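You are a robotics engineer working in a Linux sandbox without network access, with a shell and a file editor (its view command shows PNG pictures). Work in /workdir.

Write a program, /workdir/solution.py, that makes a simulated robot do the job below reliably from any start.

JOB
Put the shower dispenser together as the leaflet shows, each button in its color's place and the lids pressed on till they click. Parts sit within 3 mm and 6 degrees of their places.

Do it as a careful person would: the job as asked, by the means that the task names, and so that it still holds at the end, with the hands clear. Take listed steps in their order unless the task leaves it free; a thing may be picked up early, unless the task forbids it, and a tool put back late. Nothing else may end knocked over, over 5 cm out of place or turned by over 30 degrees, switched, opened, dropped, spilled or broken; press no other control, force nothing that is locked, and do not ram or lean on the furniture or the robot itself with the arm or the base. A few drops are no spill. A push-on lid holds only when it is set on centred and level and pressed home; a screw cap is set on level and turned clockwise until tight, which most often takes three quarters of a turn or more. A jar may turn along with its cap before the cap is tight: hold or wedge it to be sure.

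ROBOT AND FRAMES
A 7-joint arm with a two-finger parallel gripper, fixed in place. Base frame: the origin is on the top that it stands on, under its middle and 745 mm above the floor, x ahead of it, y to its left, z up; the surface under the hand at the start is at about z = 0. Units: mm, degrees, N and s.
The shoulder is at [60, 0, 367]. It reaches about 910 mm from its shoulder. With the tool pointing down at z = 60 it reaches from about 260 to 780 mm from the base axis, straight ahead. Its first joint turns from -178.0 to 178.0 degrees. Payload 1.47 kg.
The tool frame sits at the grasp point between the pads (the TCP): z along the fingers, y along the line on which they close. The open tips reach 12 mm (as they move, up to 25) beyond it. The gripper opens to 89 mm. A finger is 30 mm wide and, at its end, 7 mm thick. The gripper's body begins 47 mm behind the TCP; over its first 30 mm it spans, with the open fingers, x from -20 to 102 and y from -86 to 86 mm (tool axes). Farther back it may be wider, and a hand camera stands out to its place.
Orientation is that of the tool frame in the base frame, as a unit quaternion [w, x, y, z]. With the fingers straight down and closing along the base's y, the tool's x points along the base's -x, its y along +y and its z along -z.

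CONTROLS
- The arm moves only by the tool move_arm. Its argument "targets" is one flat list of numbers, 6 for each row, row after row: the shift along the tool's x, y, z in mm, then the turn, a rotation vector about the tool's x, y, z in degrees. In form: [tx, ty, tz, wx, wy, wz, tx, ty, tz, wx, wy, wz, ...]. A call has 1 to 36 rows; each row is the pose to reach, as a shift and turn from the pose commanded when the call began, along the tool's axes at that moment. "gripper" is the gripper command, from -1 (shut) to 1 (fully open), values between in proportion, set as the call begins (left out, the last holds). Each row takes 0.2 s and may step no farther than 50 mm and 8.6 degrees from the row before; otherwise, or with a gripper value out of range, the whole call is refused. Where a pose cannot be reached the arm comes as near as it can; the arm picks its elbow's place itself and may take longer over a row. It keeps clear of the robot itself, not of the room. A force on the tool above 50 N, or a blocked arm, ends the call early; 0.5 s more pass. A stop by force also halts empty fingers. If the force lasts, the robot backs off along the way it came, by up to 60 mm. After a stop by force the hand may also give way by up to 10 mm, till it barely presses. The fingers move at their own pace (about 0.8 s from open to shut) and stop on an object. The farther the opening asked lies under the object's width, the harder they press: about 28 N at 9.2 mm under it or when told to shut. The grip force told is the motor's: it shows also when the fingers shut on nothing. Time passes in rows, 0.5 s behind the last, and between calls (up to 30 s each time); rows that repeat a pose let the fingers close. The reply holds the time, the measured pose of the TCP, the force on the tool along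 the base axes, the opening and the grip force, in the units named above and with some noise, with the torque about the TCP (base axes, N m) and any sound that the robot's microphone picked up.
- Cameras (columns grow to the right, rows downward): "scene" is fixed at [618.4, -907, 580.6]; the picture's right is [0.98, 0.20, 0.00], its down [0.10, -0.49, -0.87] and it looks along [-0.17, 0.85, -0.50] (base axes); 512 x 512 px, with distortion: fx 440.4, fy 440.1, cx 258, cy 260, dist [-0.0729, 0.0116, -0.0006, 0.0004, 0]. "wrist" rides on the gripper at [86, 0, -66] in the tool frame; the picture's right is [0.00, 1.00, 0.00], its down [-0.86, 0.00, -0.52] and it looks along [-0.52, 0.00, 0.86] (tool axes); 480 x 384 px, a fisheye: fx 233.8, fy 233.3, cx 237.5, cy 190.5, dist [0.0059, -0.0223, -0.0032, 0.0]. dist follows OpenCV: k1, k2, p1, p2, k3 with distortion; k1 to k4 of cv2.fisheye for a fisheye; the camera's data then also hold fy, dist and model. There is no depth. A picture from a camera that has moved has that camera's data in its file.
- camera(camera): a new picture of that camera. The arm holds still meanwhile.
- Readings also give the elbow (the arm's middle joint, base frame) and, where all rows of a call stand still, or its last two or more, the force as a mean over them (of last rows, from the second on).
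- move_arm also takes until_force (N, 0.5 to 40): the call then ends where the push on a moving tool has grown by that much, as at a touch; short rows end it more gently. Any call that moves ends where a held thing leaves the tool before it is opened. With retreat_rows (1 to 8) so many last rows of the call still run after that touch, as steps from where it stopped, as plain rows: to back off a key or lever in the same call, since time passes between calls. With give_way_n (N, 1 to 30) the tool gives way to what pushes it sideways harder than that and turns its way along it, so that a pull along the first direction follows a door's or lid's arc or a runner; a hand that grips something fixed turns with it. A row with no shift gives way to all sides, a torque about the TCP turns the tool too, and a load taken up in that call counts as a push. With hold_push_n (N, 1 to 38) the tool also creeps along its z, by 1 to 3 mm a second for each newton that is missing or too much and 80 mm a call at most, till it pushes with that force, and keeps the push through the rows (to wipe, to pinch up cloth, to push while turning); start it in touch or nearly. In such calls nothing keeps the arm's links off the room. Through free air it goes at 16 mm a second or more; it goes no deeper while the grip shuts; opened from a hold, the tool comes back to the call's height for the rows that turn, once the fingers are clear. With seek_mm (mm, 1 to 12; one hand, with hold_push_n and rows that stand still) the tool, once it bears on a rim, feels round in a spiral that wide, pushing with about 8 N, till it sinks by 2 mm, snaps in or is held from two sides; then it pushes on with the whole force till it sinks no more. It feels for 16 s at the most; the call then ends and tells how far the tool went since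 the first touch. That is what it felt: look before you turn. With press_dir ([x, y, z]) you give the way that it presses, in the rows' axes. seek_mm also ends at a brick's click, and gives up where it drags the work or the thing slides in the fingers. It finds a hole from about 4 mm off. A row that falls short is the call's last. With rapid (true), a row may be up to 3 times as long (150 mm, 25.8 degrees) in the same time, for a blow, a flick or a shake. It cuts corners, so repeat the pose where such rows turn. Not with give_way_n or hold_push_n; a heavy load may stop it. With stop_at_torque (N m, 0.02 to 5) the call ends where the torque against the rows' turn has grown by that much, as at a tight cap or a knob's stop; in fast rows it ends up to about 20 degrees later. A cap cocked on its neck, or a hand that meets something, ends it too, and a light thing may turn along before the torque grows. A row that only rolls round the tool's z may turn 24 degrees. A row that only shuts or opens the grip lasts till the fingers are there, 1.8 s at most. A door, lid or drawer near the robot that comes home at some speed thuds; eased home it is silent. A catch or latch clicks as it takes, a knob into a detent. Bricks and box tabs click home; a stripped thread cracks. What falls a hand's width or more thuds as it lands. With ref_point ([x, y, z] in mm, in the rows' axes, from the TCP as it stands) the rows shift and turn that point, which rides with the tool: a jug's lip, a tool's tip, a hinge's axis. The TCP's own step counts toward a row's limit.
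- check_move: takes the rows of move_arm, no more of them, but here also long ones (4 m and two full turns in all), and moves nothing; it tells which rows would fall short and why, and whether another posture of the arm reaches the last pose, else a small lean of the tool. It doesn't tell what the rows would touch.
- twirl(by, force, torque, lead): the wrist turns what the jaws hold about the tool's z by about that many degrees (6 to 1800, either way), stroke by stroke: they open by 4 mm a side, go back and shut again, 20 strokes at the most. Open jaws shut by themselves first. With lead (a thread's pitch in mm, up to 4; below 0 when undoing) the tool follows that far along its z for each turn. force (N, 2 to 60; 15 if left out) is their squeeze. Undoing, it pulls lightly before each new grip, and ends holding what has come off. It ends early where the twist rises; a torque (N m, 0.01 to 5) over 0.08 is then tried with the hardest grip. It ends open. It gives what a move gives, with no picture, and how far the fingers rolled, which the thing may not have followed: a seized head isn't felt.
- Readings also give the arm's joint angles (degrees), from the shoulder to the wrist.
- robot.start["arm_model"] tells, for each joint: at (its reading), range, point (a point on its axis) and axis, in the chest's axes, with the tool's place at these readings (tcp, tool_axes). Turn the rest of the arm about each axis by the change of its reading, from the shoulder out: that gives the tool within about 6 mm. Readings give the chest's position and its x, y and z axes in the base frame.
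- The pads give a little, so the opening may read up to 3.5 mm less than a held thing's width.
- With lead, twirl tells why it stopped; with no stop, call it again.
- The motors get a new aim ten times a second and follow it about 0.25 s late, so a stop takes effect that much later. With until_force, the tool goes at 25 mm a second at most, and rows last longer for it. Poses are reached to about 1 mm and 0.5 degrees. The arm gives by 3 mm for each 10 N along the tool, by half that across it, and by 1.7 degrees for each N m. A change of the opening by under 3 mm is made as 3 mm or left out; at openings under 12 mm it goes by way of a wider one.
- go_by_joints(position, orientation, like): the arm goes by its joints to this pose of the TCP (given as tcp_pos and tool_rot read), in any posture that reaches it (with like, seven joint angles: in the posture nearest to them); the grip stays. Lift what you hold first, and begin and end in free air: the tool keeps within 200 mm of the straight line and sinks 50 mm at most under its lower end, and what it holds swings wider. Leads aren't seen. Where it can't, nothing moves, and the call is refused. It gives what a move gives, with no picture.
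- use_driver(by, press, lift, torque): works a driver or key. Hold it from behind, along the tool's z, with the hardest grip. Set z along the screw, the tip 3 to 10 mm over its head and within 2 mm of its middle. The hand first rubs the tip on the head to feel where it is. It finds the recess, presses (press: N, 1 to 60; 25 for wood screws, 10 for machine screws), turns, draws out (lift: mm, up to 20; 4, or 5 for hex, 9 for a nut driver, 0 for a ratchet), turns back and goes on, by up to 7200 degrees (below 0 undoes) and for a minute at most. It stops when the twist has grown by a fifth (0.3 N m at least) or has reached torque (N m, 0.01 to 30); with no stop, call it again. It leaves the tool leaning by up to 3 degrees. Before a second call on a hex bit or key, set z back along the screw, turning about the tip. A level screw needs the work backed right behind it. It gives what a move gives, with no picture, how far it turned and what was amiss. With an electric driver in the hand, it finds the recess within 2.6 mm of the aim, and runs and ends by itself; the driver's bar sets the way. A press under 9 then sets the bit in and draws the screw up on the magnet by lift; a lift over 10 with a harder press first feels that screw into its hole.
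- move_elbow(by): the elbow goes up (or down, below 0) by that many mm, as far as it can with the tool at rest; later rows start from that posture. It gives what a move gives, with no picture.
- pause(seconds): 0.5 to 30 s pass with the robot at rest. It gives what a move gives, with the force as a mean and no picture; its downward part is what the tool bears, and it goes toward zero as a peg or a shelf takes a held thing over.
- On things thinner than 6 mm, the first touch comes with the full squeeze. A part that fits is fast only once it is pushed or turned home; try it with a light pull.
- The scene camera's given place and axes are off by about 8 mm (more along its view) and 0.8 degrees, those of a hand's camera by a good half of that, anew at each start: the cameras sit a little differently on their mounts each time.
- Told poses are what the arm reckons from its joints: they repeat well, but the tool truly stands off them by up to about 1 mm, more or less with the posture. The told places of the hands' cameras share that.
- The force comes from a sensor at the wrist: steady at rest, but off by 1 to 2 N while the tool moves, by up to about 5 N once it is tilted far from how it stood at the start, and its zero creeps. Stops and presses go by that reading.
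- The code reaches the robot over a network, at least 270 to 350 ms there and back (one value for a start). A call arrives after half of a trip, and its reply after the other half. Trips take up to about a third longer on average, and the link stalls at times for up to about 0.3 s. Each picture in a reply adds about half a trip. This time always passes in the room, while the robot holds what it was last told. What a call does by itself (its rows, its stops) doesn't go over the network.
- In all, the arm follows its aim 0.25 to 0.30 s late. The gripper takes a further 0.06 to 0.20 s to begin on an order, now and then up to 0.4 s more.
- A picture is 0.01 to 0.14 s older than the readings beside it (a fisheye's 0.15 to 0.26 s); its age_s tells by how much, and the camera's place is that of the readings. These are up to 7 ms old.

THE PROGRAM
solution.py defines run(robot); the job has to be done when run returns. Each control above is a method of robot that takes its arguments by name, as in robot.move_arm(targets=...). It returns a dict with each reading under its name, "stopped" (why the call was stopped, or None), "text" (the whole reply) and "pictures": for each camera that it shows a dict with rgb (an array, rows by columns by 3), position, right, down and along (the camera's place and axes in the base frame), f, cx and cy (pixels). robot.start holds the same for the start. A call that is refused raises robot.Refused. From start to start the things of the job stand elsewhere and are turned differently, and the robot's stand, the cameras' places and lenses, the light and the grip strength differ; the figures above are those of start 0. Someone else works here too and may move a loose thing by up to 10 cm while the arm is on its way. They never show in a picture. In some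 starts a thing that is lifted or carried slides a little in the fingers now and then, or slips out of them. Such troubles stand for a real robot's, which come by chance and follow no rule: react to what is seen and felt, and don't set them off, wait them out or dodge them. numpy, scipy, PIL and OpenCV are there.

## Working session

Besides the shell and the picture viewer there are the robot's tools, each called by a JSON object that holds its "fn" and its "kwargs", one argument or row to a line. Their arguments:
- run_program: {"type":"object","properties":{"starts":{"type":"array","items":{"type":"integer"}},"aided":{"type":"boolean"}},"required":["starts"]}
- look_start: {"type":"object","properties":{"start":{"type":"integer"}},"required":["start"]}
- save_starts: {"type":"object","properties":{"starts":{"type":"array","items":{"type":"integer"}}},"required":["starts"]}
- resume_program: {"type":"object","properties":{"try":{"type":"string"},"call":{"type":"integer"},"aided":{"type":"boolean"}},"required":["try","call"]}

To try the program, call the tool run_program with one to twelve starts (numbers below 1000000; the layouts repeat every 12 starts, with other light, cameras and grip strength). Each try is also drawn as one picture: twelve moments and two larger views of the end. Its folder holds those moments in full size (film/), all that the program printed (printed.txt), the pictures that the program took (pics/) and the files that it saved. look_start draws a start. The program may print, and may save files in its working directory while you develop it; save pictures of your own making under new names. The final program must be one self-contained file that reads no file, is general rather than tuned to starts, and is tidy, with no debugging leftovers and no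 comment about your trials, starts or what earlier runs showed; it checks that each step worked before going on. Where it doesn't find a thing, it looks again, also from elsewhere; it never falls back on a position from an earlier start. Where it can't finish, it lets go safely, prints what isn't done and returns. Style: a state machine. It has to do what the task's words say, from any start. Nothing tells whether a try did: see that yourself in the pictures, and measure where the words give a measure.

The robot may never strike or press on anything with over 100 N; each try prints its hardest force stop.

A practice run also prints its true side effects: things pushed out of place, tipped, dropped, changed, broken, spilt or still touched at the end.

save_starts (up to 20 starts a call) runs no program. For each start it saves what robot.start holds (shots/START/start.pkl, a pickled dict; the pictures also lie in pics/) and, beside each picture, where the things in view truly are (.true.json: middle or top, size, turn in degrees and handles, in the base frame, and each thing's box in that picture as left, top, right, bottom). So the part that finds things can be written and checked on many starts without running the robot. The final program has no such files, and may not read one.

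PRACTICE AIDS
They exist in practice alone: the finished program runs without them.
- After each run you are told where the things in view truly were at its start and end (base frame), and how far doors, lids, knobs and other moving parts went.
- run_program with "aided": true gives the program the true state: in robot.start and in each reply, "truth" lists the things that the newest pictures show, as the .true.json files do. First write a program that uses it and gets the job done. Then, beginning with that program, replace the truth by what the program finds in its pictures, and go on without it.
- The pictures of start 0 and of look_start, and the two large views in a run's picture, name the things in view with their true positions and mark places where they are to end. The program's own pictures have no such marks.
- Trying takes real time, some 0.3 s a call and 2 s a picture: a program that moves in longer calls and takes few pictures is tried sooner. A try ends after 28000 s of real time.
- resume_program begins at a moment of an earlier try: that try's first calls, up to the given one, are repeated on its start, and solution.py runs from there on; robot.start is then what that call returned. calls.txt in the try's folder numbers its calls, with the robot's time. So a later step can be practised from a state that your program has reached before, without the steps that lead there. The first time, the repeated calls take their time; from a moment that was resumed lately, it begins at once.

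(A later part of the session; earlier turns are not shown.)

```bash
cd /workdir; wc -l src/*.py; cat runs/032_start39/log.txt | head -150
```

```text
   113 src/a_geom.py
   122 src/b_shapes.py
   141 src/c_view.py
   239 src/d_plan.py
   129 src/e_arm.py
   115 src/f_table.py
   117 src/g_fit.py
   113 src/h_find.py
   198 src/i_grasp.py
   244 src/j_scene.py
   480 src/k_job.py
  2011 total
   #1 2s move_arm {'gripper': 1.0} -> [483.3  34.5 360.4] F[0.1 0.1 0.1] w88.8 
survey t=2  
   #2 6s go_by_joints  -> [ 456.7 -106.5  368.1] F[-0.1  0.1  0.1] w88.8  q [17, -38, -31, 151, -35, 35, 26]
   #3 look 0 ['look_from', 'overview']
   #4 9s go_by_joints  -> [319.1 -69.4 379.3] F[-0.1  0.1 -0.1] w88.8  q [-15, -61, 0, 158, 0, 65, 0]
   #5 look 1 ['look_from', 'overview']
   #6 12s go_by_joints  -> [272.9 164.1 379.5] F[ 0.  -0.1  0. ] w88.8  q [37, -61, 0, 158, 0, 65, 0]
   #7 14s go_by_joints  -> [ 59.7 268.9 379.6] F[0. 0. 0.] w88.8  q [88, -60, 2, 158, 2, 65, -1]
   #8 look 2 ['look_from', 'overview']
   #9 16s go_by_joints  -> [194.7 232.1 379.1] F[-0.2  0.1  0.1] w88.8  q [59, -61, 0, 158, 1, 65, -1]
   #10 look 3 ['look_from', 'overview']
   #11 19s go_by_joints  -> [448.8 207.6 409.5] F[-0.1  0.   0. ] w88.8  q [23, -20, 8, 129, -9, 55, 6]
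   #12 21s go_by_joints  -> [627.1  -0.8 382.7] F[-0.1  0.1 -0.1] w88.8  q [-10, 2, 14, 113, -19, 45, 11]
   #13 23s go_by_joints  -> [ 649.1 -340.   367.3] F[-0.1  0.4 -0.5] w88.8  q [-65, 25, 40, 96, -27, 35, 17]
   #14 look 4 ['look_from', 'overview']
     find_leaflet leaflet agree 0.58/435 at [277.  347.5   3.7] rot [-30.1   0.1] yaw -44.3
     find_stand stand agree 0.17/990 at [361.5 -43.7   0. ] rot [-0.  0.] yaw 123.0
     find_stand stand agree 0.73/1202 at [360.6 -45.1  -0. ] rot [0. 0.] yaw -57.2
calibrate t=23  
   #15 33s go_by_joints  -> [ 556.5 -139.8  248.6] F[-0.3  0.1 -0.2] w88.8  q [-36, 11, 24, 119, -20, 47, 87]
   #16 35s go_by_joints  -> [380.7 -32.1 193.4] F[0. 0. 0.] w88.8  q [-13, -2, 14, 142, -12, 58, 156]
   #17 look 5 ['look_from', 'calibrate']
   #18 39s go_by_joints  -> [386.7 -67.2 189.8] F[-0.1  0.1 -0.1] w88.8  q [-11, -12, -1, 155, 0, 37, 46]
   #19 look 6 ['look_from', 'calibrate']
   #20 42s go_by_joints  -> [396.3 -21.8 189.9] F[ 0.  -0.1  0.1] w88.8  q [0, -11, -4, 154, -1, 37, -36]
   #21 look 7 ['look_from', 'calibrate']
   #22 46s go_by_joints  -> [351.4 -12.1 189.7] F[0.1 0.2 0.2] w88.8  q [-11, -21, 10, 163, 5, 38, -129]
   #23 look 8 ['look_from', 'calibrate']
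     calibrate stand agree 0.76/1277 at [360.2 -45.1   0. ] rot [0. 0.] yaw -57.3
find_parts t=46  
     parts [('chamber', 800, -297, 128), ('lid', 613, -473, 60), ('chamber', 527, 114, -17), ('chamber', 589, -164, 134), ('lid', 677, -226, 44), ('lid', 466, -218, 61), ('pump', 95, 281, -104), ('pump', 186, 196, -110), ('pump', 275, 135, 24), ('button', 166, 369, -52), ('button', 459, 54, -92), ('button', 140, 337, -64)] missing 0
   state 23
choose t=46  
examine t=46 pump 
   #24 73s go_by_joints  -> [332.6 161.1 160.9] F[0.1 0.1 0.1] w88.8  q [35, -5, -5, 152, 0, 40, 5]
   #25 look 9 ['look_from', 'examine']
   #26 76s go_by_joints  -> [234.3 227.1 207.2] F[ 0.2  0.  -0.1] w88.8  q [57, -22, 0, 159, -10, 47, -51]
   #27 look 10 ['look_from', 'examine']
   state 27
choose t=76 pump 
   #28 80s go_by_joints  -> [288.6 365.4 207.7] F[-0.5 -0.2 -0.4] w88.8  q [36, -5, 25, 153, 40, 10, -33]
   #29 82s go_by_joints  -> [360.8 296.3 187.4] F[ 0.3 -0.1 -0.2] w88.8  q [12, 12, 54, 147, 89, -27, -16]
   #30 84s go_by_joints  -> [254.1 180.4 155.1] F[0.1 0.  0. ] w88.8  q [-1, 32, 70, 141, 127, -54, -3]
pick t=84 pump right pump
   #31 85s move_arm {'gripper': 0.25984251968503935} -> [254.7 179.5 154.9] F[0.  0.1 0. ] w56.0 
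   #32 look 11 ['pick', 'run']
     locate pump agree 0.87/104 at [269.3 147.5   0.1] rot [-0.  0.] yaw 24.5
   #34 88s move_arm  -> [263.1 159.3  71.3] F[0. 0. 0.] w56.0 
   #35 look 12 ['pick', 'run']
     locate pump agree 0.67/111 at [269.2 147.6   0.4] rot [0. 0.] yaw 24.3
   #36 90s move_arm  -> [264.7 158.7  63.9] F[-0.1  0.   0.1] w56.0 
   #37 92s move_arm {'until_force': 7} -> [267.5 150.8  35.8] F[0.  0.  0.1] w56.0 
   #38 94s move_arm {'gripper': -1.0} -> [267.5 150.8  36. ] F[-0.2  0.   0.5] w40.0 
   #39 96s move_arm  -> [254.2 180.4 154.8] F[ 0.1  0.1 -0.4] w40.0 
carry t=96 pump right pump
   #40 look 13 ['carry', 'run']
     trial pump agree 0.70/96 at [256.  177.2 119.4] rot [ 0.2 -0.1] yaw 24.4
     held  [-5.  -0.4 35.1] [-14.8   0.1  -0.1]
   #41 99s go_by_joints  -> [414.3 203.7 181. ] F[ 0.1  0.1 -0.4] w40.0  q [-3, 23, 58, 136, 106, -42, 19]
   #41 go_by_joints REFUSED it found no way there; nothing moved [-13.1  14.2  35.3 137.3  45.5   2.8  83.3]
   #43 104s move_arm  -> [528.6 208.  195.1] F[-0.1  0.1 -0.4] w40.0 
   #45 109s move_arm  -> [552.6 170.2 193.5] F[ 0.   0.3 -0.4] w40.0 
   #46 112s go_by_joints  -> [ 416.8 -101.2  174.9] F[ 0.   0.1 -0.4] w40.0  q [-20, 4, 9, 139, -14, 49, 147]
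insert t=112 pump right pump
   #47 look 14 ['sight_seat', 'insert']
     trial pump agree 0.84/97 at [ 413.3 -103.   139.6] rot [0.1 0.2] yaw -57.5
     held  [-5.3 -0.2 35.3] [-14.7  -0.1   0. ]
     sight_seat stand agree 0.79/261 at [360.6 -44.7   0.3] rot [0. 0.] yaw -57.2
   #49 116s move_arm  -> [ 415.2 -102.8  104. ] F[ 0.   0.3 -0.5] w40.0 
   #50 look 15 ['sight_seat', 'insert']
     trial pump agree 0.78/97 at [ 411.8 -105.2   68.8] rot [-0.3 -0.1] yaw -57.1
     held  [-5.2 -0.3 35.1] [-14.8  -0.   -0. ]
     sight_seat stand agree 0.63/215 at [360.9 -44.9  -0.1] rot [0. 0.] yaw -57.0
   #51 118s move_arm  -> [ 415.8 -101.5   94.1] F[ 0.1  0.2 -0.5] w40.0 
   #52 119s move_arm  -> [ 415.9 -101.5   94.2] F[ 0.1  0.1 -0.4] w40.0 
   #53 121s move_arm  -> [ 415.8 -101.6   93.2] F[ 0.   0.2 -0.4] w40.0 
   #54 122s move_arm  -> [ 415.9 -101.7   91.7] F[ 0.1  0.2 -0.5] w40.0 
   #55 124s move_arm  -> [ 416.2 -101.6   90.2] F[ 0.   0.3 -0.6] w40.0 
   #56 125s move_arm  -> [ 416.3 -101.5   88.7] F[ 0.4 -0.1 -0.4] w40.0 
   #57 127s move_arm  -> [ 416.3 -101.5   87.2] F[ 0.2  0.1 -0.4] w40.0 
   #58 128s move_arm  -> [ 416.5 -101.5   86.3] F[0.  0.1 0.1] w40.0 
   #59 130s move_arm  -> [ 416.9 -101.6   86.2] F[-1.4  0.2  5.2] w40.0 
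   #60 131s move_arm  -> [ 417.  -101.8   86. ] F[-1.2  0.5  7.3] w40.0 
   #61 133s move_arm  -> [ 416.9 -101.8   86.1] F[0.7 0.1 2.6] w40.0 
   #62 135s move_arm {'gripper': 0.25984251968503935} -> [ 416.5 -101.6   84.7] F[ 0.   0.2 -0.1] w56.0 
   #63 137s move_arm  -> [ 416.  -101.6  175. ] F[-0.1  0.2 -0.1] w56.0 
verify t=137 pump right pump
   #64 look 16 ['verify', 'run']
     seated pump agree 0.77/95 at [ 413.5 -103.9   50.7] rot [0.2 0. ] yaw -57.1
   state 64
choose t=137 pump right pump
examine t=137 pump right pump
   #65 141s go_by_joints  -> [207.8 254.4 161.4] F[ 0.   0.2 -0.1] w56.0  q [65, -10, -5, 157, -3, 40, -6]
   #66 look 17 ['look_from', 'examine']
   #67 144s go_by_joints  -> [280.4 160.3 208. ] F[0.  0.2 0. ] w56.0  q [66, -30, -36, 161, -14, 49, 64]
   #68 look 18 ['look_from', 'examine']
   state 68
choose t=144 pump right pump
   #69 148s go_by_joints  -> [444.1 231.7 236.4] F[-0.2  0.1 -0.1] w56.0  q [70, -9, -44, 151, -52, 9, 40]
   #70 150s go_by_joints  -> [390.8 310.2 226.4] F[-0.1  0.1 -0.1] w56.0  q [77, 10, -56, 141, -94, -29, 21]
   #71 152s go_by_joints  -> [203.5 189.2 155.2] F[-0.2  0.1 -0.1] w56.0  q [102, 30, -77, 147, -127, -53, 1]
pick t=152 pump middle pump
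   #72 154s move_arm {'gripper': 0.25984251968503935} -> [202.6 189.1 155.1] F[-0.1  0.1  0. ] w56.0 
   #73 look 19 ['pick', 'run']
     locate pump agree 0.85/100 at [199.5 190.3   0.2] rot [-0. -0.] yaw -110.6
   #75 156s move_arm  -> [203.7 187.5  71.2] F[-0.1  0.2  0.1] w56.0 
   #76 look 20 ['pick', 'run']
     locate pump agree 0.79/134 at [199.5 190.2   0.5] rot [ 0. -0.] yaw -110.5
   #77 158s move_arm  -> [203.9 188.6  64.9] F[ 0.1  0.  -0.1] w56.0 
   #78 160s move_arm {'until_force': 7} -> [202.7 188.8  35.2] F[0.1 0.  0. ] w56.0 
   #79 163s move_arm {'gripper': -1.0} -> [202.7 188.8  35.4] F[ 0.2 -0.1  0.1] w40.0 
   #80 165s move_arm  -> [203.4 188.7 154.6] F[ 0.1  0.1 -0.5] w40.0 
carry t=165 pump middle pump
   #81 look 21 ['carry', 'run']
     trial pump agree 0.84/99 at [200.4 189.6 120.1] rot [ 0.2 -0.1] yaw -110.4
     held  [-5.9 -0.2 34. ] [-14.9   0.   -0.1]
   #82 168s go_by_joints  -> [290.8 267.8 173.6] F[ 0.1  0.  -0.3] w40.0  q [78, 12, -56, 148, -109, -35, 33]
   #83 170s go_by_joints  -> [408.2 274.  248.3] F[-0.1  0.  -0.6] w40.0  q [60, -1, -43, 149, -85, -22, 58]
   #83 go_by_joints REFUSED it found no way there; nothing moved [ 24.   -2.7 -16.6 148.8 -47.8  13.4 105.9]
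   #85 175s move_arm  -> [498.9 149.2 228.7] F[ 0.   0.1 -0.6] w40.0 
   #87 178s move_arm  -> [501.7  71.5 213.2] F[ 0.   0.  -0.5] w40.0 
   #88 181s go_by_joints  -> [373.1 -36.6 174.7] F[-0.1  0.  -0.7] w40.0  q [-9, -4, 7, 148, -10, 49, 153]
insert t=181 pump middle pump
   #89 look 22 ['sight_seat', 'insert']
     trial pump agree 0.84/99 at [370.3 -38.1 140. ] rot [-0.1  0.3] yaw -57.1
     held  [-6.  -0.3 34.3] [-14.8   0.   -0. ]
     sight_seat stand agree 0.76/246 at [360.5 -44.4  -0.1] rot [0. 0.] yaw -57.3
   #91 184s move_arm  -> [373.4 -37.1 102.5] F[ 0.   0.1 -0.6] w40.0 
   #92 look 23 ['sight_seat', 'insert']
     trial pump agree 0.80/99 at [370.9 -38.4  68.4] rot [0.3 0.3] yaw -57.5
     held  [-5.9 -0.2 34.1] [-15.   -0.1  -0.1]
     sight_seat stand agree 0.79/171 at [360.5 -43.7  -0.1] rot [0. 0.] yaw -57.2
   #93 186s move_arm  -> [373.3 -37.7  93.2] F[ 0.1  0.  -0.5] w40.0 
   #94 187s move_arm  -> [373.  -36.7  93. ] F[ 0.2  0.1 -0.4] w40.0 
   #95 189s move_arm  -> [373.  -36.8  91.8] F[ 0.   0.1 -0.5] w40.0 
   #96 190s move_arm  -> [373.  -36.4  90.4] F[ 0.   0.  -0.6] w40.0 
   #97 192s move_arm  -> [372.7 -36.3  89.1] F[ 0.2 -0.1 -0.4] w40.0 
   #98 194s move_arm  -> [373.1 -36.4  87.4] F[2.4 0.  0.2] w40.0 
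   #99 195s move_arm  -> [373.1 -36.3  86.3] F[2.7 0.  0.5] w40.0 
   #100 197s move_arm  -> [373.4 -36.4  85.3] F[ 0.6 -0.3  4.5] w40.0 
   #101 198s move_arm  -> [373.5 -36.4  85.2] F[-0.3 -0.2  6.9] w40.0 
   #102 200s move_arm  -> [373.5 -36.4  85.3] F[ 0.5 -0.1  4.1] w40.0 
   #103 202s move_arm {'gripper': 0.25984251968503935} -> [373.5 -36.4  85.4] F[ 0.1  0.  -0.2] w56.0 
   #104 204s move_arm  -> [372.3 -36.7 173.4] F[ 0.1 -0.1 -0.2] w56.0 
verify t=204 pump middle pump
   #105 look 24 ['verify', 'run']
     seated pump agree 0.76/103 at [370.4 -38.4  51. ] rot [-0.2 -0.1] yaw -57.2
   state 105
choose t=204 pump middle pump
examine t=204 pump middle pump
```

```bash
cd /workdir; cat src/k_job.py
```

```text
# ---------------------------------------------------------------- the job

IN_HAND = np.array([0.8, 0.3, 0.8, 0.5, 1.5, 0.3])
NUDGED = np.array([2.0, 2.0, 0.4, 0.002, 0.002, 0.6])
# How far a part may have slid down between the pads.
SLIDES = (2, 4, 6, 8, 10, 12.5, 15)
# Offsets on the stand at which a part is tried, one after another, until it goes in.
SEARCH = [(0, 0), (0, -1.3), (0, 0), (0, 1.5), (-1.6, -0.5), (1.6, -0.5), (0, -2.8), (0, 2.8)]


class Assembly:
    """The state machine: each state does one step, checks it, and returns the next state."""

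    MAX_STATES, MAX_SETBACKS_IN_A_ROW = 400, 10

    def __init__(self, robot):
        self.robot, self.arm, self.scene = robot, Arm(robot), Scene()
        self.focus, self.visited = EVERYWHERE, []
        self.part = self.grasp = self.way = self.seat = self.target = self.exit = None

    def run(self):
        state, setbacks, progress = self.begin, 0, 0
        for _ in range(self.MAX_STATES):
            try:
                state = state()
            except (Setback, self.robot.Refused) as setback:
                print(f"Setback: {setback}.")
                filled = sum(seat.filled for seat in self.scene.seats)
                setbacks, progress = 1 if filled > progress else setbacks + 1, max(filled, progress)
                self.focus = getattr(setback, "focus", None) or self.focus
                state = self.recover if setbacks < self.MAX_SETBACKS_IN_A_ROW else None
            if not state:
                break
        self.withdraw()
        left = [str(seat) for seat in self.scene.seats if not seat.filled or seat.shape is LID and not seat.clicked]
        print(f"Not done: {', '.join(left)}." if left else "The dispenser is put together.")

    # Getting about

    def travel(self, goals, obstacles, opening=0.0, count=4):
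        """Takes the hand to one of some postures, with a load low over the table if it can; False if there is no way."""
        arm, table, refused = self.arm, self.scene.table, []
        goals = sorted(goals, key=lambda goal: goal[1] + joint_travel(arm.joints, goal[0]) / 600)[:count]
        for careful, (goal, _) in itertools.product((True, False) if arm.load else (False,), goals):
            ends = np.array([arm.pose.p, tool_at(goal).p])

            def allowed(q):
                tcp = link_frames(q)[-1][0]
                safe = (tcp[:, 2] < ends[:, 2].max() + 130) & (table.inset(tcp) > min(table.inset(ends).min() - 10, 80))
                return np.all([safe | (not careful)] + [np.abs(q - bad).max(1) > 10 for bad in refused], 0)

            for _ in range(3):
                path = obstacles.joint_path(arm.joints, goal, max(arm.opening, opening), arm.load, allowed)
                if not path:
                    break
                failed = arm.follow(path)
                if failed is None:
                    return True
                refused.append(failed)
        return False

    def look_from(self, tools, showing=None):
        """A picture from one of some tool poses, an early one if it is as easy to get to, that shows some points; or None."""
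        scene = self.scene
        obstacles, screens = scene.obstacles(floor=CARRY_HEIGHT), scene.fixtures() + scene.others(self.part)

        def usable(tool):
            eye = (tool @ WRIST_CAMERA).p
            hidden = showing is not None and any(
                sight_blocked(pose.to_local(showing), pose.to_local(eye), boxes, 3.0).mean() > 0.15 for pose, boxes in screens)
            return not hidden and obstacles.tool_clearance([tool], self.arm.opening) > 15

        reachable = filter(None, ([goal for goal in obstacles.reach(tool) if goal[1] < 8] for tool in tools if usable(tool)))
        while batch := list(itertools.islice(reachable, 6)):
            if self.travel([(q, cost + 0.7 * k) for k, goals in enumerate(batch) for q, cost in goals], obstacles, count=6):
                return self.arm.look()
        return None

    def overview(self, least_area):
        """Adds the overview that shows most that is new, if it shows enough."""
        poses = self.scene.table.survey_poses(*self.focus, self.scene.fixtures())
        view = self.look_from(tool for area, tool in poses if area > least_area
                              and all(norm(tool.p - place) > 90 for place in self.visited))
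        if view:
            self.visited.append(view.tool.p)
            self.scene.add(view)
        return view

    @staticmethod
    def aimed_at(point, heading, distance, lean=0.0):
        """The tool pose from which the camera looks straight at a point."""
        R = tool_axes(heading, lean)
        return Pose(point - R @ (WRIST_CAMERA.p + distance * WRIST_CAMERA.R[:, 2]), R)

    def stand_views(self, turn_by, distance, point=(0, 10, 60)):
        stand = self.scene.stand
        return [self.aimed_at(stand.to_world(point), stand.yaw + 90 + turn_by + aside, distance + more, lean)
                for more in (0, 60) for aside, lean in itertools.product((0, 20, -20), (0, -20))]

    def release(self, opening):
        self.arm.load = None
        self.arm.set_opening(opening)
        self.back_out()

    def back_out(self):
        """Draws the hand straight out to the height it came in from."""
        if self.exit:
            (out, height), self.exit = self.exit, None
            self.arm.move(self.arm.pose.shifted(out * (height - self.arm.pose.p[2])))

    def withdraw(self):
        """Sets down what is still held and leaves the hand clear."""
        arm = self.arm
        try:
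            self.back_out()
            if arm.load:
                try:
                    self.put_aside()()
                except Setback:
                    pass
            if arm.load:
                arm.move(arm.pose.shifted(-arm.pose.p[2] * Z), step=8, until_force=4)
                arm.load = None
                arm.set_opening(self.grasp.width + 12)
            arm.move(arm.pose.shifted(max(290 - arm.pose.p[2], 0) * Z))
        except (Setback, self.robot.Refused) as setback:
            print(f"Setback: {setback}.")

    # States that look

    def begin(self):
        pictures, arm = self.robot.start["pictures"], self.arm
        self.scene.table.add(View(pictures["scene"]), self.scene.fixtures())
        self.scene.add(View(pictures["wrist"], arm.opening))
        arm.move(arm.pose.shifted(max(360 - arm.pose.p[2], 0) * Z), opening=Arm.WIDE)
        return self.survey

    def survey(self):
        scene = self.scene
        while self.overview(40000 if self.focus is EVERYWHERE else 8000):
            pass
        if not scene.unmoved(LEAFLET, scene.leaflet, 0.2) and not scene.find_leaflet():
            raise Setback("the leaflet was not found", EVERYWHERE)
        if not scene.unmoved(STAND, scene.stand, 0.4) and not scene.find_stand(calibrate=not self.arm.mount.any()):
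            raise Setback("the stand was not found", EVERYWHERE)
        if not self.arm.mount.any():
            return self.calibrate
        return self.inspect if norm(scene.stand.p - self.focus[0]) < self.focus[1] + 60 else self.find_parts

    def calibrate(self):
        """Finds how the camera sits on the hand, from pictures of the stand from all sides."""
        scene = self.scene
        facing = wrap(np.degrees(np.arctan2(*(scene.stand.p - SHOULDER)[1::-1])) - scene.stand.yaw - 90)
        turns = sorted((0, 90, 180, 270), key=lambda turn_by: (turn_by - facing) % 360)
        views = [view for turn_by in turns if (view := self.look_from(self.stand_views(turn_by, 230)))]
        for view in views:
            view.set_mount(scene.views[0].mount)
        if len(views) < 2:
            raise Setback("the stand could not be seen from close by", EVERYWHERE)
        stand, solids = scene.stand, [(BASE, MOUNT)]
        for reaches in (WIDE_REACHES, WIDE_REACHES, (3, 2, 1.5, 1.5)):
            stand = fit(STAND, stand, views + scene.views, solids, FLAT, reaches=reaches, calibrate=True)
        if agreement(STAND, stand, views, solids)[0] < 0.45:
            raise Setback("the stand is not where it was seen", EVERYWHERE)
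        self.arm.mount, scene.stand = views[0].mount, stand
        scene.views += views
        scene.redraw(self.arm.mount)
        scene.leaflet = fit(LEAFLET, scene.leaflet, scene.views, solids + [(stand, STAND.bulk)])
        return self.find_parts

    def find_parts(self):
        scene = self.scene
        if not any(seat.hue is not None for seat in scene.seats) and not scene.read_leaflet(scene.views):
            plan = scene.leaflet.to_world([PLAN_BARS[1], 0, 45])
            view = self.look_from(self.aimed_at(plan, scene.easel.yaw + 90 + aside, distance)
                                  for distance in (300, 380) for aside in (0, 30, -30))
            if not (view and scene.read_leaflet([view])):
                raise Setback("the leaflet could not be read", EVERYWHERE)
        scene.find_parts(*self.focus)
        if scene.missing() and self.focus is not EVERYWHERE:
            self.focus = EVERYWHERE
            return self.survey
        while scene.missing() and self.overview(1500):
            scene.find_parts(*self.focus)
        self.focus = None
        return self.choose

    def inspect(self):
        """Looks the stand over from three sides."""
        scene = self.scene
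        views = [view for turn_by in (-50, 0, 50) if (view := self.look_from(self.stand_views(turn_by, 230, (0, -10, 100))))]
        if len(views) < 2:
            raise Setback("the stand could not be seen from close by", EVERYWHERE)
        scene.refit_stand(views)
        scene.review(views)
        if self.focus:
            return self.find_parts
        if scene.missing():
            raise Setback("a part has left its place", around(scene.stand.p))
        return self.choose

    def examine(self):
        """Makes sure from two sides which way round the chosen part lies."""
        scene, part = self.scene, self.part
        middle, level = part.pose.to_world(part.shape.middle), max(part.pose.R.T[:2], key=lambda axis: norm(axis[:2]))
        views = []
        for side in np.degrees(np.arctan2(level[1], level[0])) + [0, 90]:
            headings = sorted([side, side + 180], key=lambda heading: -tool_axes(heading)[:, 0] @ self.arm.pose.R[:, 0])
            for stances in (((250, 8), (310, 8), (260, 0), (280, 22)), ((260, -12),)):
                tools = [self.aimed_at(middle, heading + aside, *stance)
                         for aside in (0, 25, -25) for stance in stances for heading in headings]
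                if view := self.look_from(tools, part.pose.to_world(part.shape.corners)):
                    views.append(view)
                    break
        if views:
            found = recognise(part.spot, views, scene.around_part(part), [part.shape])
            if not found:
                raise Setback(f"the {part.shape.name} is not where it was seen", around(part.spot))
            part.pose, part.hue = found.pose, found.hue
        part.examined = True
        return self.choose

    # States that work

    def choose(self):
        """Picks the next part of the leaflet's current step, and how to take it."""
        scene = self.scene
        for seat in scene.seats:
            if seat.shape is LID and seat.filled and not seat.clicked:
                self.seat = seat
                return self.press
        step = scene.step()
        if step is None:
            return None
        parts = [part for part in scene.loose if part.shape is step]
        for part in sorted(parts, key=lambda part: (-part.level, part is not self.part, norm(part.spot - scene.stand.p))):
            if not part.examined:
                self.part = part
                return self.examine
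            planner = Planner(scene, part, margin=1.5)
            for _, grasp, way, seat in planner.plans(scene.seats_for(part))[:6]:
                if self.travel(way.goals, planner.travel, way.opening):
                    self.part, self.grasp, self.way, self.seat = part, grasp, way, seat
                    return self.pick
        raise Setback(f"no {step.name} was found within reach", EVERYWHERE)

    def locate(self, views):
        """Brings the chosen part's pose up to date from close pictures."""
        scene, part = self.scene, self.part
        solids = scene.around_part(part)
        pose = fit(part.shape, part.pose, views, solids, *((ASTRAY / 2, part.pose) if part.seat else ()))
        if agreement(part.shape, pose, views[-1:], solids)[0] < 0.4:
            raise Setback(f"the {part.shape.name} is not where it was seen", around(part.spot))
        part.pose = pose

    def pick(self):
        arm, scene, part, grasp, way = self.arm, self.scene, self.part, self.grasp, self.way
        arm.move(way.hover, opening=way.opening, settle=3)
        views = [arm.look()]
        self.locate(views)
        scene.failed.append(way.tool)
        if not arm.can_run(arm.rows(part.pose @ grasp.tool, 15.0)):
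            raise Setback(f"the arm cannot get down to the {part.shape.name} this way")
        self.exit, out = way.exit, way.exit[0] * (part.shape.depth + 14)
        arm.reach((part.pose @ grasp.tool).shifted(out))
        views.append(arm.look())
        self.locate(views)
        tool = part.pose @ grasp.tool
        arm.move(tool.shifted(out * 0.8), settle=0)
        arm.move(tool, step=5, until_force=7)
        if arm.pose.gap(tool)[0] > 2.5:
            raise Setback(f"the fingers met something on their way to the {part.shape.name}", around(part.spot))
        arm.set_opening(0)
        if not -4 < arm.opening - grasp.width < 2:
            arm.set_opening(way.opening)
            raise Setback(f"the fingers did not close on the {part.shape.name}", around(part.spot))
        miss = tool.to_local(arm.pose.p) * [1, 0, 1]
        self.grasp = Grasp(part.shape, grasp.tool @ Pose(miss), grasp.width)
        arm.load, arm.grip_width = self.grasp.load, arm.opening
        scene.failed.pop()
        scene.loose.remove(part)
        if part.seat and part.shape is BUTTON and part.pose.R[2, 2] < 0.98:
            return self.straighten
        part.seat = None
        self.back_out()
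        return self.carry

    def straighten(self):
        """Swings a held button that has pulled its pump forward back up, and the pump with it."""
        arm, stand, seat = self.arm, self.scene.stand, self.part.seat
        self.seat, self.part.seat = seat, None
        local = stand.inv() @ arm.pose @ arm.load[1]
        angle = np.degrees(np.arctan2(local.R[2, 1], local.R[1, 1]))
        rest = seat.tipped(angle).twist_to(local)
        for share in np.linspace(1, 0, 7)[1:]:
            if arm.move(stand @ seat.tipped(angle * share).nudged(rest * share) @ self.grasp.tool, step=2, until_force=12):
                break
        self.exit = Z, arm.pose.p[2] + seat.hover - seat.local.p[2]
        self.release(self.way.opening)
        return self.verify

    def check_load(self, view):
        """Finds in a picture how the held part sits in the fingers, and returns that grasp."""
        (shape, held), solids = self.grasp.load, self.scene.screens()
        pads = view.tool @ Pose((0, 0, 12))

        def trial(slide):
            pose = fit(shape, (view.tool @ held).shifted(-slide * Z), [view], solids, IN_HAND, pads, reaches=(3, 2, 1.5))
            share, count = agreement(shape, pose, [view], solids)
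            return share * count, count, Grasp(shape, pose.inv() @ view.tool, self.grasp.width)

        shown, count, grasp = trial(0)
        if count < 25:
            return self.grasp
        best = max(map(trial, SLIDES), key=lambda result: result[0])
        if best[0] > max(1.2 * shown + 2.5, 0.45 * best[1]):
            self.grasp = grasp = best[2]
        elif shown < 0.3 * count:
            raise Setback(f"it is unclear how the {shape.name} sits in the fingers")
        self.arm.load = grasp.load
        return grasp

    def carry(self):
        """Takes the held part over its seat, if this grasp is meant for that."""
        if not self.seat:
            return self.put_aside
        view, planner = self.arm.look(), Planner(self.scene, self.part, margin=0.0)
        grasp = self.check_load(view)
        if grasp.shape is BUTTON:
            held, turned = view.tool @ grasp.load[1], Pose.flat(0, 0, 180)
            if detail(BUTTON, held @ turned, [view]) > detail(BUTTON, held, [view]) + 2.8:
                self.grasp = grasp = Grasp(BUTTON, turned @ grasp.tool, grasp.width)
                self.arm.load = grasp.load
        seating = planner.seating(grasp, self.seat)
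        if not seating:
            raise Setback(f"the {self.seat} cannot go in as it is held")
        self.target, self.way = seating
        if not self.travel(self.way.goals, planner.travel):
            self.scene.failed.append(self.way.tool)
            raise Setback(f"there is no way to the place of the {self.seat}")
        return self.insert

    def put_aside(self):
        """Takes the held part over a clearing, turned so that it can be taken up in a better grasp."""
        arm, scene, part = self.arm, self.scene, self.part
        grasp = Grasp(part.shape, arm.load[1].inv(), self.grasp.width)
        planner = Planner(scene, part, margin=1.5)
        for seats in (scene.seats_for(part), []):
            staging = planner.staging(grasp, seats)
            if staging and self.travel(staging[2].goals, planner.travel):
                _, self.target, self.way = staging
                return self.set_down
        raise Setback(f"there is no way to put the {part.shape.name} anywhere")

    def set_down(self):
        """Lowers the held part until it touches the table, and lets go."""
        arm, part, way = self.arm, self.part, self.way
        self.scene.failed.append(way.tool)
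        if not arm.can_run(arm.rows(way.tool, 15.0)):
            raise Setback(f"the arm cannot set the {part.shape.name} down this way")
        self.exit = way.exit
        arm.reach(way.tool.shifted(way.exit[0] * 25))
        arm.move(way.tool.shifted(-6 * Z), step=2, until_force=4)
        part.pose, part.level, part.examined = self.target.shifted((arm.pose.p - way.tool.p) * [1, 1, 0]), 0.0, False
        self.scene.loose.append(part)
        self.release(way.opening)
        return self.recover if self.focus else self.choose

    def sight_seat(self, local):
        """Takes a picture and returns where a place on the stand is and the tool pose that puts the held part there."""
        scene, view = self.scene, self.arm.look()
        grasp = self.check_load(view)
        solids = [(BASE, MOUNT), *scene.built(), (view.tool @ grasp.load[1], grasp.shape.bulk)]
        stand = fit(STAND, scene.stand, [view], solids, NUDGED)
        if agreement(STAND, stand, [view], solids)[0] < 0.35:
            raise Setback("the stand is not where it was seen", around(scene.stand.p))
        if (stand @ local).gap(scene.stand @ local)[0] < 2:
            stand = scene.stand
        return stand @ local, stand @ local @ grasp.tool

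    def lower(self, bottom, rest):
        """Lowers the held part in short steps, yielding to side forces, until it bears, clicks or is low enough.

        `bottom` is the height of the TCP with the part seated, and `rest` the force that is read in free air."""
        arm, seat = self.arm, self.seat
        for _ in range(45):
            height, push = arm.pose.p[2] - bottom, arm.force - rest
            if arm.clicked or height < seat.stop + 0.5 or push[2] > (seat.press if height < 4 else min(seat.press, 8)):
                break
            side = push * [1, 1, 0]
            excess = norm(side) - 0.8 - 0.3 * push[2]
            sliding = 6 < height < seat.entry - 5 and push[2] < 1
            down = min(4.0 if sliding else 1.5, height - seat.stop)
            arm.shift(unit(side) * (excess > 0) * min(0.3 + 0.15 * excess, 0.8) - down * Z)
        return arm.pose.p[2] - bottom

    def ease_back(self, rest):
        """Eases a button that is on its pump backwards until the pump is felt to stand, so that it cannot topple."""
        back = self.scene.stand.R[:, 1]
        for _ in range(10):
            if (rest - self.arm.force) @ back > 0.8:
                break
            self.arm.shift(1.2 * back)
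        self.arm.shift(-1.2 * back)

    def insert(self):
        arm, scene, seat = self.arm, self.scene, self.seat
        local = scene.stand.inv() @ self.target
        target, tool = self.sight_seat(local)
        scene.failed.append(self.way.tool)
        if not arm.can_run(arm.rows(tool, 15.0)):
            raise Setback(f"the arm cannot get down to the place of the {seat} this way")
        self.exit, arm.clicked = self.way.exit, False
        for x, y in SEARCH:
            arm.reach(tool.shifted((seat.entry + 12) * Z))
            target, tool = self.sight_seat(local)
            for _ in range(2):
                arm.shift(target.p + scene.stand.R @ [x, y - seat.lead, seat.entry + 3] - (arm.pose @ arm.load[1]).p)
            rest = arm.force
            short = self.lower(arm.pose.p[2] - (arm.pose @ arm.load[1]).p[2] + target.p[2], rest)
            if arm.clicked or short < 3:
                break
            arm.shift((seat.entry + 5 - short) * Z)
        else:
            raise Setback(f"the {seat} stopped {short:.0f} mm short of its seat", around(scene.stand.p))
        scene.failed.pop()
        seat.clicked = arm.clicked
        arm.shift(max(arm.force[2] - rest[2] - 1.5, 0) * 0.3 * Z)
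        if seat.shape is BUTTON:
            self.ease_back(rest)
        self.release(self.way.opening)
        return self.verify

    def verify(self):
        """Checks that the part sits in its place, and has the whole stand looked over when that ends a step."""
        if self.scene.seated(self.seat, [self.arm.look()]) < 0.45:
            raise Setback(f"the {self.seat} does not show in its place", around(self.scene.stand.p))
        self.seat.filled = True
        return self.choose if self.scene.step() is self.seat.shape else self.inspect

    def press(self):
        """Presses a lid that has not clicked yet home with the shut fingertips."""
        arm, scene, seat = self.arm, self.scene, self.seat
        top = (scene.stand @ seat.local).to_world([0, 0, 21]) + finger_reach(0) * Z
        obstacles = scene.obstacles(floor=CARRY_HEIGHT)
        arm.set_opening(0)
        tools = [Pose(top + 30 * Z, tool_axes(scene.stand.yaw + turn_by)) for turn_by in (90, 0, 180, 270)]
        if not any(self.travel(obstacles.reach(tool), obstacles) for tool in tools):
            raise Setback(f"there is no way to the {seat}")
        arm.clicked = False
        arm.reach(Pose(top + 12 * Z, arm.pose.R))
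        arm.move(Pose(top - 15 * Z, arm.pose.R), step=1, until_force=35)
        arm.move(Pose(top + 12 * Z, arm.pose.R))
        arm.move(Pose(top - 5 * Z, arm.pose.R), step=1, until_force=3)
        seat.clicked = arm.clicked or abs(arm.pose.p[2] - top[2]) < 2
        arm.move(Pose(top + 60 * Z, arm.pose.R), opening=Arm.WIDE)
        if not seat.clicked:
            seat.filled = False
            raise Setback(f"the {seat} did not click", around(scene.stand.p))
        return self.verify

    def recover(self):
        """Draws the hand out, frees it, and has the table looked at again where the setback asks for that."""
        arm, scene = self.arm, self.scene
        self.back_out()
        if arm.load:
            return self.put_aside
        if not self.focus:
            return self.choose
        arm.set_opening(Arm.WIDE)
        self.visited, scene.views = [], []
        scene.table.forget()
        scene.add(arm.look())
        return self.survey


def run(robot):
    Assembly(robot).run()
```

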